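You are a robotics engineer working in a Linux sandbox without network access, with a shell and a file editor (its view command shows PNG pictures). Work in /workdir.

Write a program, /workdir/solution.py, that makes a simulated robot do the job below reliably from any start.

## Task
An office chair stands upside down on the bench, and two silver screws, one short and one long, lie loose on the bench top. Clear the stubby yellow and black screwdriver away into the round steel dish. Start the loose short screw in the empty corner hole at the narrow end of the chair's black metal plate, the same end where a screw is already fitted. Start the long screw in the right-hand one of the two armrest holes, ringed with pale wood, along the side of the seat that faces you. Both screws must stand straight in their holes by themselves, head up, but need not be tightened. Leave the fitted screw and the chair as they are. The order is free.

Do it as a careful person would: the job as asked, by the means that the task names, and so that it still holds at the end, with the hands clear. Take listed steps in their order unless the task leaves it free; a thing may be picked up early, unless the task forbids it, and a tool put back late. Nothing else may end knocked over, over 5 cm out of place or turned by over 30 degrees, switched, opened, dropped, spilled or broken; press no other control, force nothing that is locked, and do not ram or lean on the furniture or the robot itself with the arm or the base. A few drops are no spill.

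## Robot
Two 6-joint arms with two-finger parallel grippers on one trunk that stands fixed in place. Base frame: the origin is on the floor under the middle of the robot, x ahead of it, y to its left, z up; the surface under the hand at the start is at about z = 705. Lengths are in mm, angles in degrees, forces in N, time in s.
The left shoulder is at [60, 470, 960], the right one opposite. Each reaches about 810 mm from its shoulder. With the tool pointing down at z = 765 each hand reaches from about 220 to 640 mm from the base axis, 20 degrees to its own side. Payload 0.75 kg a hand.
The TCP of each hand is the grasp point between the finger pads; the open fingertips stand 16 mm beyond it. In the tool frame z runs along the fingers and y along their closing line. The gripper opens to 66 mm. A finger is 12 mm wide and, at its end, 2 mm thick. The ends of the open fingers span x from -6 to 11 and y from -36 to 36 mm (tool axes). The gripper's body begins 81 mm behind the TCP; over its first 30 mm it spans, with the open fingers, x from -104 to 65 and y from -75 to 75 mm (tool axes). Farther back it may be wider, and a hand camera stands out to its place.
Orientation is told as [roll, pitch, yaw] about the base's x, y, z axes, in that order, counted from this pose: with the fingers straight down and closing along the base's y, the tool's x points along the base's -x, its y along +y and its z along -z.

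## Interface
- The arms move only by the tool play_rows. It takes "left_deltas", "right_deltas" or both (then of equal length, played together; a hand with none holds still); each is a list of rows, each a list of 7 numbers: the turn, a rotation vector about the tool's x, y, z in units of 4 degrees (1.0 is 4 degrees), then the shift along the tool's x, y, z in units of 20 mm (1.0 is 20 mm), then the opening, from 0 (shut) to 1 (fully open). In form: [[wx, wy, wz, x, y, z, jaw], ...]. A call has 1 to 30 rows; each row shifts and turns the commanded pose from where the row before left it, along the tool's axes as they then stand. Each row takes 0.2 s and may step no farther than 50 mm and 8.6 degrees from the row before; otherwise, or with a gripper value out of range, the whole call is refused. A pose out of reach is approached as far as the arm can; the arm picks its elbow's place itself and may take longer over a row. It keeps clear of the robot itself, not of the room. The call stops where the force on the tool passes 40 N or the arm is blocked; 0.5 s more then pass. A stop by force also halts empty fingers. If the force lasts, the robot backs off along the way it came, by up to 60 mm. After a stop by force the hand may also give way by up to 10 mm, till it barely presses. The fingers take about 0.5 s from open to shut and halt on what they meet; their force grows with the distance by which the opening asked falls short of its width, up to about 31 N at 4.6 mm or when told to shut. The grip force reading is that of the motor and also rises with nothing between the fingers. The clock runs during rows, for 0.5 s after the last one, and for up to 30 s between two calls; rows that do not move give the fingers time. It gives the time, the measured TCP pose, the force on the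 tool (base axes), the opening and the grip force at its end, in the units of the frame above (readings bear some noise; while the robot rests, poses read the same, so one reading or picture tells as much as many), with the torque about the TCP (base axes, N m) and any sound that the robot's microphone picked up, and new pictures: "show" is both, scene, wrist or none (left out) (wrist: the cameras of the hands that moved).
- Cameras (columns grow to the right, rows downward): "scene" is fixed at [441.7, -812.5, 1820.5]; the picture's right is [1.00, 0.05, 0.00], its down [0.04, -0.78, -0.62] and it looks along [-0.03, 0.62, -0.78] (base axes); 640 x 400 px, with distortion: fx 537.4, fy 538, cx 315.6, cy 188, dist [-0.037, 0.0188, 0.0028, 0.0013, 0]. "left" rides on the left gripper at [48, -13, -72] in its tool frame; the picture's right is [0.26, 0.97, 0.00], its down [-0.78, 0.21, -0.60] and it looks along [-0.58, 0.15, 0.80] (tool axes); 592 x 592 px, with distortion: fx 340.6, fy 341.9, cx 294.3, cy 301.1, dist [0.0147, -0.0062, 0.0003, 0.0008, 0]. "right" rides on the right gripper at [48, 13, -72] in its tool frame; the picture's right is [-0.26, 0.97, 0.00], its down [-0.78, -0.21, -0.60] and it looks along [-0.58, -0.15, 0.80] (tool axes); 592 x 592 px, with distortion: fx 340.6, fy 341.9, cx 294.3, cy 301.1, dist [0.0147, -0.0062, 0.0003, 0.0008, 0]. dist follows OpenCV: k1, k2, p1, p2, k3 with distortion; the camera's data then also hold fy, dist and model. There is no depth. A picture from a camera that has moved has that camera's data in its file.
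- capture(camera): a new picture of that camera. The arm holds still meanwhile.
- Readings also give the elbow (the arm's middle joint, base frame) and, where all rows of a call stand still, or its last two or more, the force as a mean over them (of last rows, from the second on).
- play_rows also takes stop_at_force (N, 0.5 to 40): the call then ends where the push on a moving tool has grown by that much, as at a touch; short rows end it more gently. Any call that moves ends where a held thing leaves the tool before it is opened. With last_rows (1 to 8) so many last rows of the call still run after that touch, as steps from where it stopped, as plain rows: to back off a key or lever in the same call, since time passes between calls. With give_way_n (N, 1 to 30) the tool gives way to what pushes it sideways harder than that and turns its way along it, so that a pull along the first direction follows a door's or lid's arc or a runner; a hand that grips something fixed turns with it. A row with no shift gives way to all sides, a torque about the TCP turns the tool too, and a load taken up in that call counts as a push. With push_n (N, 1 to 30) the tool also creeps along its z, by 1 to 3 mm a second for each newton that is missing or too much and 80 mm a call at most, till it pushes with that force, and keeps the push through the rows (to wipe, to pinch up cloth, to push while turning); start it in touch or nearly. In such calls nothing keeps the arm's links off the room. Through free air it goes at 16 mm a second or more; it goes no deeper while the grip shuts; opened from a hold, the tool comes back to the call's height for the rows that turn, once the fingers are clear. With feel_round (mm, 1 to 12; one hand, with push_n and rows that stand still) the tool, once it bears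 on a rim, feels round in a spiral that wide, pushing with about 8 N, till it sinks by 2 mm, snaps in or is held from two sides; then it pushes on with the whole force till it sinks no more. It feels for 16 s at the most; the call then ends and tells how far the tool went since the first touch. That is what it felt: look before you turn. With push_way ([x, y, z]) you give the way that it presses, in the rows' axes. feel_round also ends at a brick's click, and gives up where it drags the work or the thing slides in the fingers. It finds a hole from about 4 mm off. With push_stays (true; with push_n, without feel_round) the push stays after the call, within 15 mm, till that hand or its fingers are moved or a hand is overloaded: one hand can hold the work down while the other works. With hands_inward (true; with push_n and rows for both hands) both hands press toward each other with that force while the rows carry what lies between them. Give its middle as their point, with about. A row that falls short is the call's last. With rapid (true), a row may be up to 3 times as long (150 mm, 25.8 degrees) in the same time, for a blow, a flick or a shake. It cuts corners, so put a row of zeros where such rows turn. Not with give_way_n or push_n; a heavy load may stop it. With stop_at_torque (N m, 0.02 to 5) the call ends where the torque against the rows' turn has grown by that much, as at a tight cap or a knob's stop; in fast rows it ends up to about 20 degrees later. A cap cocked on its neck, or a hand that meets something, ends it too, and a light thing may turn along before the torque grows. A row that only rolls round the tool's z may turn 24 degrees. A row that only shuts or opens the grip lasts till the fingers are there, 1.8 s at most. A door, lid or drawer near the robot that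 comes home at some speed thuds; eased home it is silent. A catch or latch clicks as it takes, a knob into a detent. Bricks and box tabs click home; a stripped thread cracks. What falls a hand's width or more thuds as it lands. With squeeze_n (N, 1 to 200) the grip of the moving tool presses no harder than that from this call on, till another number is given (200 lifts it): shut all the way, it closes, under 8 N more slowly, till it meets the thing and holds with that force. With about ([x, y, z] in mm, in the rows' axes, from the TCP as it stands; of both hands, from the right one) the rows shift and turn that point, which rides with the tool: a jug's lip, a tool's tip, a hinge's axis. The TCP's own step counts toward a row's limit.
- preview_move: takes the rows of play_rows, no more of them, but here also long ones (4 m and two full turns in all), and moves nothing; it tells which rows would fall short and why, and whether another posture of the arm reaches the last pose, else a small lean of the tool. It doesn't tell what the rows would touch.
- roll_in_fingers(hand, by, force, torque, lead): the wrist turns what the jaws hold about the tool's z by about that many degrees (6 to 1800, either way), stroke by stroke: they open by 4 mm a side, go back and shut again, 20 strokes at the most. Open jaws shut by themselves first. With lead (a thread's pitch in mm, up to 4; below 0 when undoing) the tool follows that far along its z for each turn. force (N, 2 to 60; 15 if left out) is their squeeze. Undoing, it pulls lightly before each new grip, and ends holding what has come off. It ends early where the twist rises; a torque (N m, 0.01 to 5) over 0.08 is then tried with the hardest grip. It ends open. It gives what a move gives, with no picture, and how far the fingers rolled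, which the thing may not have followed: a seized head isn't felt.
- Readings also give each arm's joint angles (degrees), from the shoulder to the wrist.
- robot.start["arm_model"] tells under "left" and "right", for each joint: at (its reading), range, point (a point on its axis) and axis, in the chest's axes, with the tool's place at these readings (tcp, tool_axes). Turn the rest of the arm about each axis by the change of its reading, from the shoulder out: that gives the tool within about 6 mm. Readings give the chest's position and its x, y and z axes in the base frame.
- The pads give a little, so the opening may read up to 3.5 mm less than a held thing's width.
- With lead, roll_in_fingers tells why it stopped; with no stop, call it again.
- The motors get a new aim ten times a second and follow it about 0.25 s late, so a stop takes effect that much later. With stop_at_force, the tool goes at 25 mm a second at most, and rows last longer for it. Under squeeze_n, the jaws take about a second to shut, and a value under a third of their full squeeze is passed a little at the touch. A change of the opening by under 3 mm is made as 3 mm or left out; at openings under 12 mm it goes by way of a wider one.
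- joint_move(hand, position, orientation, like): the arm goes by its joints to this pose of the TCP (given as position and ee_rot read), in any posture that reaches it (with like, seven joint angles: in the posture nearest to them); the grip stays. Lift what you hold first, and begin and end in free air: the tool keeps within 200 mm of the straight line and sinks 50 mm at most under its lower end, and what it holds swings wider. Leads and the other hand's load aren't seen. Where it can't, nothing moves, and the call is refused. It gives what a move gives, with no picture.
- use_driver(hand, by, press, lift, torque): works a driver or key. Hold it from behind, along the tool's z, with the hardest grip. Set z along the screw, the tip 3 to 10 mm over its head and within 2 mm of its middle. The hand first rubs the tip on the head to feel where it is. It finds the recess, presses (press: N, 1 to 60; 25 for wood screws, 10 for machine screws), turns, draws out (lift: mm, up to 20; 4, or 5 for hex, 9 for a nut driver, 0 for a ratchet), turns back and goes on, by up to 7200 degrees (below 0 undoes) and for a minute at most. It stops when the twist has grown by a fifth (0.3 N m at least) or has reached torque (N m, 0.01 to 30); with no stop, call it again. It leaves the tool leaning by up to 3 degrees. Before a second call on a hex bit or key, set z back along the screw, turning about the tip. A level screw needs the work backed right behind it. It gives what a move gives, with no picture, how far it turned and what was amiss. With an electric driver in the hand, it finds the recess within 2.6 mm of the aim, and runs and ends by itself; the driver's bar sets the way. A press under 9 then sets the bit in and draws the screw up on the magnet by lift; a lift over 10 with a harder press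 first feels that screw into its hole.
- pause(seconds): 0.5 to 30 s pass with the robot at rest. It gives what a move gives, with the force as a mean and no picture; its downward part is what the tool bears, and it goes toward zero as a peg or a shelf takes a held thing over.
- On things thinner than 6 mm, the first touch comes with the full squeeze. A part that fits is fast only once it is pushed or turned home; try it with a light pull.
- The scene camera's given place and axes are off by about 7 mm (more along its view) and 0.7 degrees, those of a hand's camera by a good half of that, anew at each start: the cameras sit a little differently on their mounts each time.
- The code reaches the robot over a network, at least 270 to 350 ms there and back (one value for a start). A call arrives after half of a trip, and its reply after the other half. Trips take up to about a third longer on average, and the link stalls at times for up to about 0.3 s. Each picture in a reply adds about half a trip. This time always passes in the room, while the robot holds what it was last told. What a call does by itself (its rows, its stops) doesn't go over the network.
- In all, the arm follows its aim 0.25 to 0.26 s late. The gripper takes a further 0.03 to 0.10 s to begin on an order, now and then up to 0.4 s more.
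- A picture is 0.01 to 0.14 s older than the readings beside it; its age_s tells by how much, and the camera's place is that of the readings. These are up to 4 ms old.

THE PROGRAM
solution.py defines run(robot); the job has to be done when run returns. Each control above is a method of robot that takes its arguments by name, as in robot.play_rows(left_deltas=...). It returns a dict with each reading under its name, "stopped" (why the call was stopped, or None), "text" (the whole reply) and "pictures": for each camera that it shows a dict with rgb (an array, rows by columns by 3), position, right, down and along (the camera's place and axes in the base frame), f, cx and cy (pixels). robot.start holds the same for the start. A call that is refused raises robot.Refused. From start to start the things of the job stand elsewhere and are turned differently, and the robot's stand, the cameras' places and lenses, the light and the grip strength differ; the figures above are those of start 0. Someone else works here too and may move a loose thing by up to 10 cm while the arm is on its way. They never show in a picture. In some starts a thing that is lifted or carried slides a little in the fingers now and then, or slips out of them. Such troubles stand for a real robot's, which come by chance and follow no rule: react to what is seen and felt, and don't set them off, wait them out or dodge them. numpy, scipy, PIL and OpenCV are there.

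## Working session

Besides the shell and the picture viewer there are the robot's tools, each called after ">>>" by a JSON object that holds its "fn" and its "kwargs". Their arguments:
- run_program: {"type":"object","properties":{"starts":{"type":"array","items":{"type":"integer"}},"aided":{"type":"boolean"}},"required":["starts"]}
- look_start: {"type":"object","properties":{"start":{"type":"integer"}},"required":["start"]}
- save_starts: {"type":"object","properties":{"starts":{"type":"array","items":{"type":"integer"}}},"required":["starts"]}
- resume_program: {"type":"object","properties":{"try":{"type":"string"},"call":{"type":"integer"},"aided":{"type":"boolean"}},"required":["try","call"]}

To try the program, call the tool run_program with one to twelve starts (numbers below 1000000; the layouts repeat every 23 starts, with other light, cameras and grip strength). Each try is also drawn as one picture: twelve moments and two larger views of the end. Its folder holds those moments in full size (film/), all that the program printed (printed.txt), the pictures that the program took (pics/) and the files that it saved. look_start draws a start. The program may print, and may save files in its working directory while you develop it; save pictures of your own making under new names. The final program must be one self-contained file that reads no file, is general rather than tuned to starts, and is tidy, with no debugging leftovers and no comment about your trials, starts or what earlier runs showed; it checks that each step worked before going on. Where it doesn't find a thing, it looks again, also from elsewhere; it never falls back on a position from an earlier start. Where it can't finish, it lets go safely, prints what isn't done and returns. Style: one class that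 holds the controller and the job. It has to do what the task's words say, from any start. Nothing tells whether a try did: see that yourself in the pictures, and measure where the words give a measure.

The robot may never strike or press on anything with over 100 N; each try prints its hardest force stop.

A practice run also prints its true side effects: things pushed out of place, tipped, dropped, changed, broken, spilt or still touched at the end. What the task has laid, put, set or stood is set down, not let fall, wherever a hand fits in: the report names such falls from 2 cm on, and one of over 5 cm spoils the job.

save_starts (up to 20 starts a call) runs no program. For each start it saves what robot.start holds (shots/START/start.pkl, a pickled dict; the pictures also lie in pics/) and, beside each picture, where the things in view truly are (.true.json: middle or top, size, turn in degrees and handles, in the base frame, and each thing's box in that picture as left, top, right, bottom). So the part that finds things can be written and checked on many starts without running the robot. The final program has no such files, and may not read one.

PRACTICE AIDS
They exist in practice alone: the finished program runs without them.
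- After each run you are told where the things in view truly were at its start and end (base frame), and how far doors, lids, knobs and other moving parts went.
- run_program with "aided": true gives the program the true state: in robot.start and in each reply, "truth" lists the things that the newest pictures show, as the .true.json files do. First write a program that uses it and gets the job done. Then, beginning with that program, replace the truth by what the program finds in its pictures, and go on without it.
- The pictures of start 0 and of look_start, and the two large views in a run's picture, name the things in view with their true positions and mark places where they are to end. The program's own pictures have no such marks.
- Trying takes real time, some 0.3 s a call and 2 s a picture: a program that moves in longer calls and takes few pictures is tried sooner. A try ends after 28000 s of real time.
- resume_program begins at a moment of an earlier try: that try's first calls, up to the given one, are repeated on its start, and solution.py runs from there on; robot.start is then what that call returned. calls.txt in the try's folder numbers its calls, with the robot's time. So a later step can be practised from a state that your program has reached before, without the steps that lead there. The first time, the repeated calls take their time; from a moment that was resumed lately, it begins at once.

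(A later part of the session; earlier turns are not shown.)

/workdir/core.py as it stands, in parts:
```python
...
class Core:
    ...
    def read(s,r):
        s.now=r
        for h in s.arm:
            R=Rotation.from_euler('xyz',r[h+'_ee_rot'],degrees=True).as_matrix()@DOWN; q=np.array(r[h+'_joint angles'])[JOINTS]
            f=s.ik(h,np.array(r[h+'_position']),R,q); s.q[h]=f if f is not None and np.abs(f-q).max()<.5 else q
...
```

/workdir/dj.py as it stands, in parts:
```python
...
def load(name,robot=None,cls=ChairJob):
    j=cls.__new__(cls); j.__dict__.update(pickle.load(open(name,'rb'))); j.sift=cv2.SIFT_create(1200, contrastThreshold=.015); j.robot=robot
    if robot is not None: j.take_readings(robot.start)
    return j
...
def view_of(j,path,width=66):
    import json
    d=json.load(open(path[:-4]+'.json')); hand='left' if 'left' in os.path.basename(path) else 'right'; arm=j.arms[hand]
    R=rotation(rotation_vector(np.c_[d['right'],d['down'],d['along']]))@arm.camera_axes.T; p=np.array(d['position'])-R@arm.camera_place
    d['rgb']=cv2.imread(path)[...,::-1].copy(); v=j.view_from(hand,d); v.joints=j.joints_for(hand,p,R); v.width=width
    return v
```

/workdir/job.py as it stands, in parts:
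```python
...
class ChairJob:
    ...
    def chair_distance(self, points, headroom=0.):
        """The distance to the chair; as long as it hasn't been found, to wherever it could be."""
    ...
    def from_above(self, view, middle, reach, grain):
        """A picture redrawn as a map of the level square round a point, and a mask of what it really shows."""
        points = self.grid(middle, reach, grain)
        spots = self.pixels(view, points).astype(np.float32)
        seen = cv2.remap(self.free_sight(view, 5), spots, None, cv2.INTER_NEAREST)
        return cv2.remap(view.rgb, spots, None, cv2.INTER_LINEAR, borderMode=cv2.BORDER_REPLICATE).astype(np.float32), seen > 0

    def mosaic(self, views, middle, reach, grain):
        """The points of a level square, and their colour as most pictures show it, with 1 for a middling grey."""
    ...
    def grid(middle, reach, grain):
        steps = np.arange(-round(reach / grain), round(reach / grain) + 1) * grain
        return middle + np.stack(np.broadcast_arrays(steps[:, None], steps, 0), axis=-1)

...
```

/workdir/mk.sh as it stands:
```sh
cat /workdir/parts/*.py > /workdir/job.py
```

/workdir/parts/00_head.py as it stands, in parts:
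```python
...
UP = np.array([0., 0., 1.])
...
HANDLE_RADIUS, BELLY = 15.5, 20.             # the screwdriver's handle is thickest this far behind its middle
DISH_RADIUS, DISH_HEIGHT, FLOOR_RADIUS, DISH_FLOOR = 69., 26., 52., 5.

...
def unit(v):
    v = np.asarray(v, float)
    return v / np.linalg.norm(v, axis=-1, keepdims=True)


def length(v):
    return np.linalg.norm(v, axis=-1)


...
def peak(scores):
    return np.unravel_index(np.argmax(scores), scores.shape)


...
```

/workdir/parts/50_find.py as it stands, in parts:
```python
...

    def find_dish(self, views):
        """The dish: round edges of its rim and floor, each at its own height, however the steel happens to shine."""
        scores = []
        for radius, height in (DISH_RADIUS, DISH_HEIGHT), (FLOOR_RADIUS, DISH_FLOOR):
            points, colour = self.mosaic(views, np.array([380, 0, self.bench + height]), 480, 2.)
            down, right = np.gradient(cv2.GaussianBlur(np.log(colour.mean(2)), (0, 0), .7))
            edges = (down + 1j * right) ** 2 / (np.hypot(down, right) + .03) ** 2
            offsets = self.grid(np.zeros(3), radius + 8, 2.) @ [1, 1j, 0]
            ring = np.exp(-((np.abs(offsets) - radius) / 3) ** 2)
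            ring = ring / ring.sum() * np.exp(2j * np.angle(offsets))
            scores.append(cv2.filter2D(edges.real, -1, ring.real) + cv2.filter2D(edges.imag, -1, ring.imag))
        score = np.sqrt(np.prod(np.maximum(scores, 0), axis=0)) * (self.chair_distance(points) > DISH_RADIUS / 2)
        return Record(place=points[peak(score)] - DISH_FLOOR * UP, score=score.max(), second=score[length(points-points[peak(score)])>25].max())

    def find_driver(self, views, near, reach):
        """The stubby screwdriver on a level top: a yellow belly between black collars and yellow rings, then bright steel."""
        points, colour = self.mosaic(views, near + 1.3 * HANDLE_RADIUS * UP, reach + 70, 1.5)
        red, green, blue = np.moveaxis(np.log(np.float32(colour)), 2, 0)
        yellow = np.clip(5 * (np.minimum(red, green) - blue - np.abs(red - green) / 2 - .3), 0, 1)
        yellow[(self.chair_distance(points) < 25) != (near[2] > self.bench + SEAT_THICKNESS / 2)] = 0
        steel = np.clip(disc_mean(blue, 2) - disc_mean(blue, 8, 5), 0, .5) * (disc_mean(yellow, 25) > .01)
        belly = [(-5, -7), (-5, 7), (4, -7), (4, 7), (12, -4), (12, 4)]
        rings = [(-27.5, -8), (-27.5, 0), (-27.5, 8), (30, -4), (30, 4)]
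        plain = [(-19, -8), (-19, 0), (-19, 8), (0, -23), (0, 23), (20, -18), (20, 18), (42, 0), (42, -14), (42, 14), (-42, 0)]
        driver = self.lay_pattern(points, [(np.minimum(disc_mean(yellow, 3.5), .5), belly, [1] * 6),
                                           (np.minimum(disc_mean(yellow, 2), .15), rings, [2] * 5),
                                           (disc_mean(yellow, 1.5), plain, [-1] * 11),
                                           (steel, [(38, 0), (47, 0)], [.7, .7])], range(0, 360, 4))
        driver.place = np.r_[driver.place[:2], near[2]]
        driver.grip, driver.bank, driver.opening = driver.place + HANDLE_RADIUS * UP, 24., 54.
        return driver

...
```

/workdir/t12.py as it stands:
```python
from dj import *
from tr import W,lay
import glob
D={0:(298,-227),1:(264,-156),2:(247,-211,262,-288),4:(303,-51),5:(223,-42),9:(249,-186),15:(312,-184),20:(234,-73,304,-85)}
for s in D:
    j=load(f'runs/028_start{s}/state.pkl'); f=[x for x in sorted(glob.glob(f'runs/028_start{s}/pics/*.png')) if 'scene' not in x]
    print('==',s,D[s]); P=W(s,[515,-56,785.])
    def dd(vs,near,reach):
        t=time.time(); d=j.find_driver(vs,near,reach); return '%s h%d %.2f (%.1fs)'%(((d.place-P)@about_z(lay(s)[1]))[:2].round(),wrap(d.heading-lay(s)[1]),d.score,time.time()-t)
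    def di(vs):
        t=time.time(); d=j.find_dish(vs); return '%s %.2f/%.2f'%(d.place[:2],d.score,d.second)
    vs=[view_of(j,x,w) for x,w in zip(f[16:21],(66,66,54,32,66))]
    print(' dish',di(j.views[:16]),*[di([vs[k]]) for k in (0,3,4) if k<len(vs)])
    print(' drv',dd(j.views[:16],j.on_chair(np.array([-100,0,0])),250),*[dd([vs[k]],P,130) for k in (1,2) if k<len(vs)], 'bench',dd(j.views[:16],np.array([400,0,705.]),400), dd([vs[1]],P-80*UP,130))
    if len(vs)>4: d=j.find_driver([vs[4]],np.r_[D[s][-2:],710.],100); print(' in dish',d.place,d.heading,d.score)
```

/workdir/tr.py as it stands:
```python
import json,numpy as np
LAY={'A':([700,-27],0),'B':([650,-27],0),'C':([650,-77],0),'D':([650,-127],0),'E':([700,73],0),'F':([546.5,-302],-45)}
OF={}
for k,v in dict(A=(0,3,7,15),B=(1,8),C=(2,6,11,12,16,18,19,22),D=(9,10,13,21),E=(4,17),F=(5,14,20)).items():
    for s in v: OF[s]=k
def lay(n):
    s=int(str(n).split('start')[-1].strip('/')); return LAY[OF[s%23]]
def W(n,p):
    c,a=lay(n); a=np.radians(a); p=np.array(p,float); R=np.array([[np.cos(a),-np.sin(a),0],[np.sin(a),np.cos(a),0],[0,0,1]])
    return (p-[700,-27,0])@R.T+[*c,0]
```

```bash
cd /workdir && cat > t13.py <<'E'
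from dj import *
import glob
rows=[]
for s,k,c in ((0,0,(304,-231)),(5,0,(228,-46)),(9,0,(248,-184)),(15,0,(314,-186)),(2,3,(263,-290)),(20,3,(305,-88))):
    j=load(f'runs/028_start{s}/state.pkl'); f=[x for x in sorted(glob.glob(f'runs/028_start{s}/pics/*.png')) if 'scene' not in x]
    v=view_of(j,f[16+k],66 if k==0 else 32); ims=[]
    for h,rs in ((26,(69,63)),(5,(52,))):
        pic,seen=j.from_above(v,np.r_[c,705.+h],90,.6); pic=np.uint8(255*(pic[...,::-1]/255)**.7).copy()
        for r in rs:
            for a in range(0,360,10): cv2.circle(pic,(int(round(150+r/.6*np.cos(np.radians(a)))),int(round(150+r/.6*np.sin(np.radians(a))))),1,(0,0,255),-1)
        ims.append(pic)
    rows.append(np.vstack(ims))
cv2.imwrite('m.png',np.hstack(rows))
E
python t13.py
```

```text
(no output)
```

View /workdir/m.png

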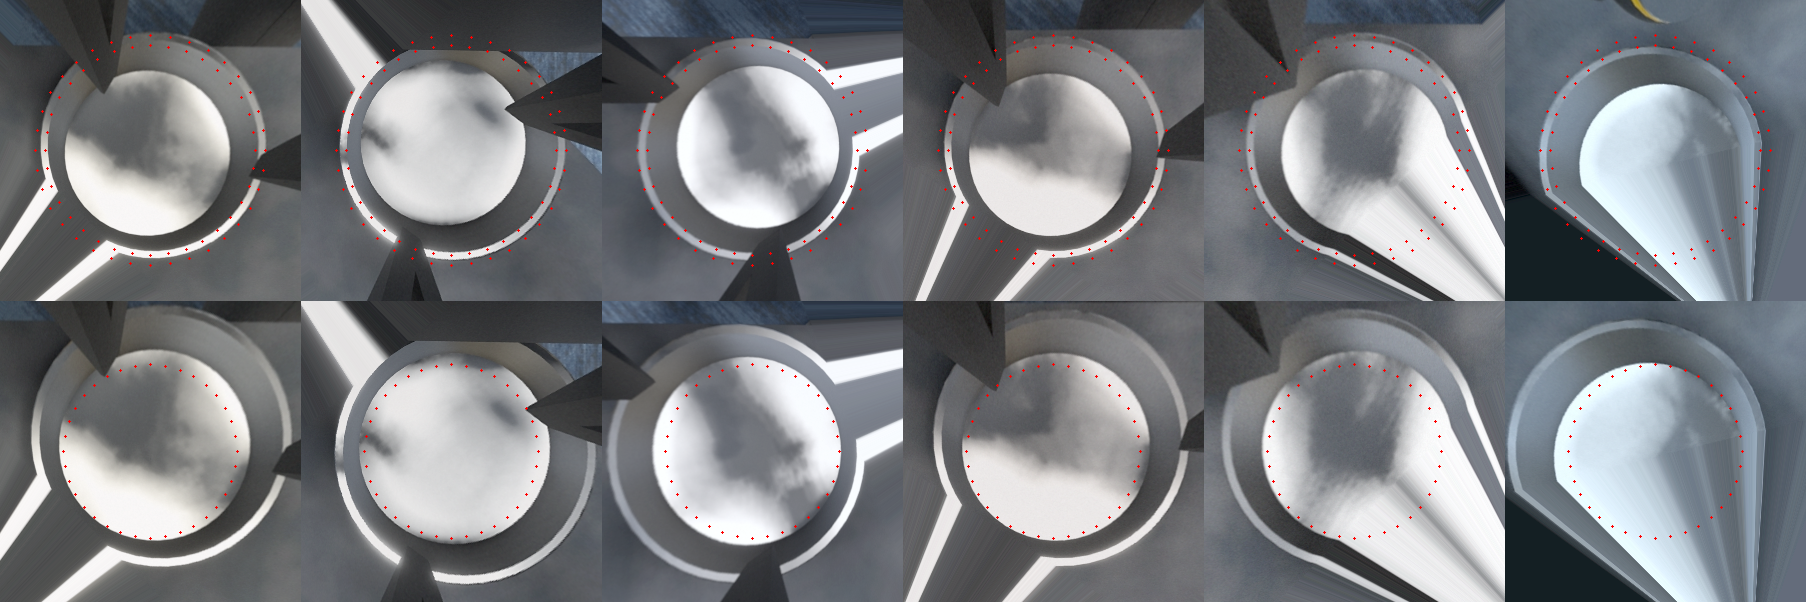

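```bash
cd /workdir && python - <<'E'
p='parts/50_find.py'; s=open(p).read()
a=s.index('    def find_dish('); b=s.index('    def find_driver(')
new='''    def find_dish(self, views):
        """The dish: the round edges of its bright rim and floor, each looked for at its own height."""
        distances = self.grid(np.zeros(3), DISH_RADIUS + 10, 2.)[..., :2]
        outward, distances = unit(distances + 1e-6), length(distances)
        scores = []
        for height, edges in (DISH_HEIGHT, ((DISH_RADIUS - 7, 1), (DISH_RADIUS - 1, -1))), (DISH_FLOOR, ((FLOOR_RADIUS, -1),)):
            points, colour = self.mosaic(views, np.array([380, 0, self.bench + height]), 480, 2.)
            slopes = np.stack(np.gradient(np.log(colour.mean(2))), axis=-1)
            slopes *= (ndimage.minimum_filter((colour != 1).any(2), 3) / (length(slopes) + .06))[..., None]
            ring = sum(sign * np.exp(-((distances - radius) / 3) ** 2) for radius, sign in edges)
            scores.append(sum(cv2.filter2D(slopes[..., k], -1, ring * outward[..., k]) for k in (0, 1)) / np.abs(ring).sum())
        score = np.sqrt(np.prod(np.maximum(scores, 0), axis=0)) * (self.chair_distance(points) > DISH_RADIUS / 2)
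        return Record(place=points[peak(score)] - DISH_FLOOR * UP, score=score.max(), second=score[length(points-points[peak(score)])>25].max())

'''
open(p,'w').write(s[:a]+new+s[b:])
p='parts/00_head.py'; s=open(p).read()
s=s.replace("69., 26., 52., 5.","69., 26., 56.5, 5.")
open(p,'w').write(s)
E
sh mk.sh; sed -i "s/^    print(' drv'/    0 and print(' drv'/; s/^    if len(vs)>4/    if 0/" t12.py; python t12.py
```

```text
== 0 (298, -227)
 dish [ 300. -228.] 0.54/0.11 [ 300. -228.] 0.36/0.09 [ 300. -228.] 0.36/0.11 [ 300. -228.] 0.47/0.08
== 1 (264, -156)
 dish [ 258. -156.] 0.51/0.11 [ 260. -154.] 0.29/0.08 [ 258. -156.] 0.27/0.09 [ 258. -156.] 0.45/0.09
== 2 (247, -211, 262, -288)
 dish [ 246. -212.] 0.54/0.11 [ 262. -288.] 0.18/0.08 [ 260. -288.] 0.21/0.07 [ 260. -288.] 0.20/0.08
== 4 (303, -51)
 dish [302. -48.] 0.48/0.18 [304. -44.] 0.20/0.07
== 5 (223, -42)
 dish [226. -44.] 0.35/0.09 [226. -44.] 0.32/0.06 [226. -44.] 0.20/0.09 [226. -44.] 0.39/0.09
== 9 (249, -186)
 dish [ 246. -188.] 0.55/0.11 [ 248. -186.] 0.38/0.07 [ 246. -188.] 0.26/0.11 [ 246. -188.] 0.57/0.11
== 15 (312, -184)
 dish [ 310. -184.] 0.50/0.12 [ 312. -184.] 0.32/0.08 [ 312. -182.] 0.31/0.09 [ 314. -184.] 0.49/0.10
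== 20 (234, -73, 304, -85)
 dish [228. -70.] 0.41/0.10 [306. -92.] 0.18/0.10 [310. -92.] 0.22/0.09 [300. -80.] 0.19/0.09
```

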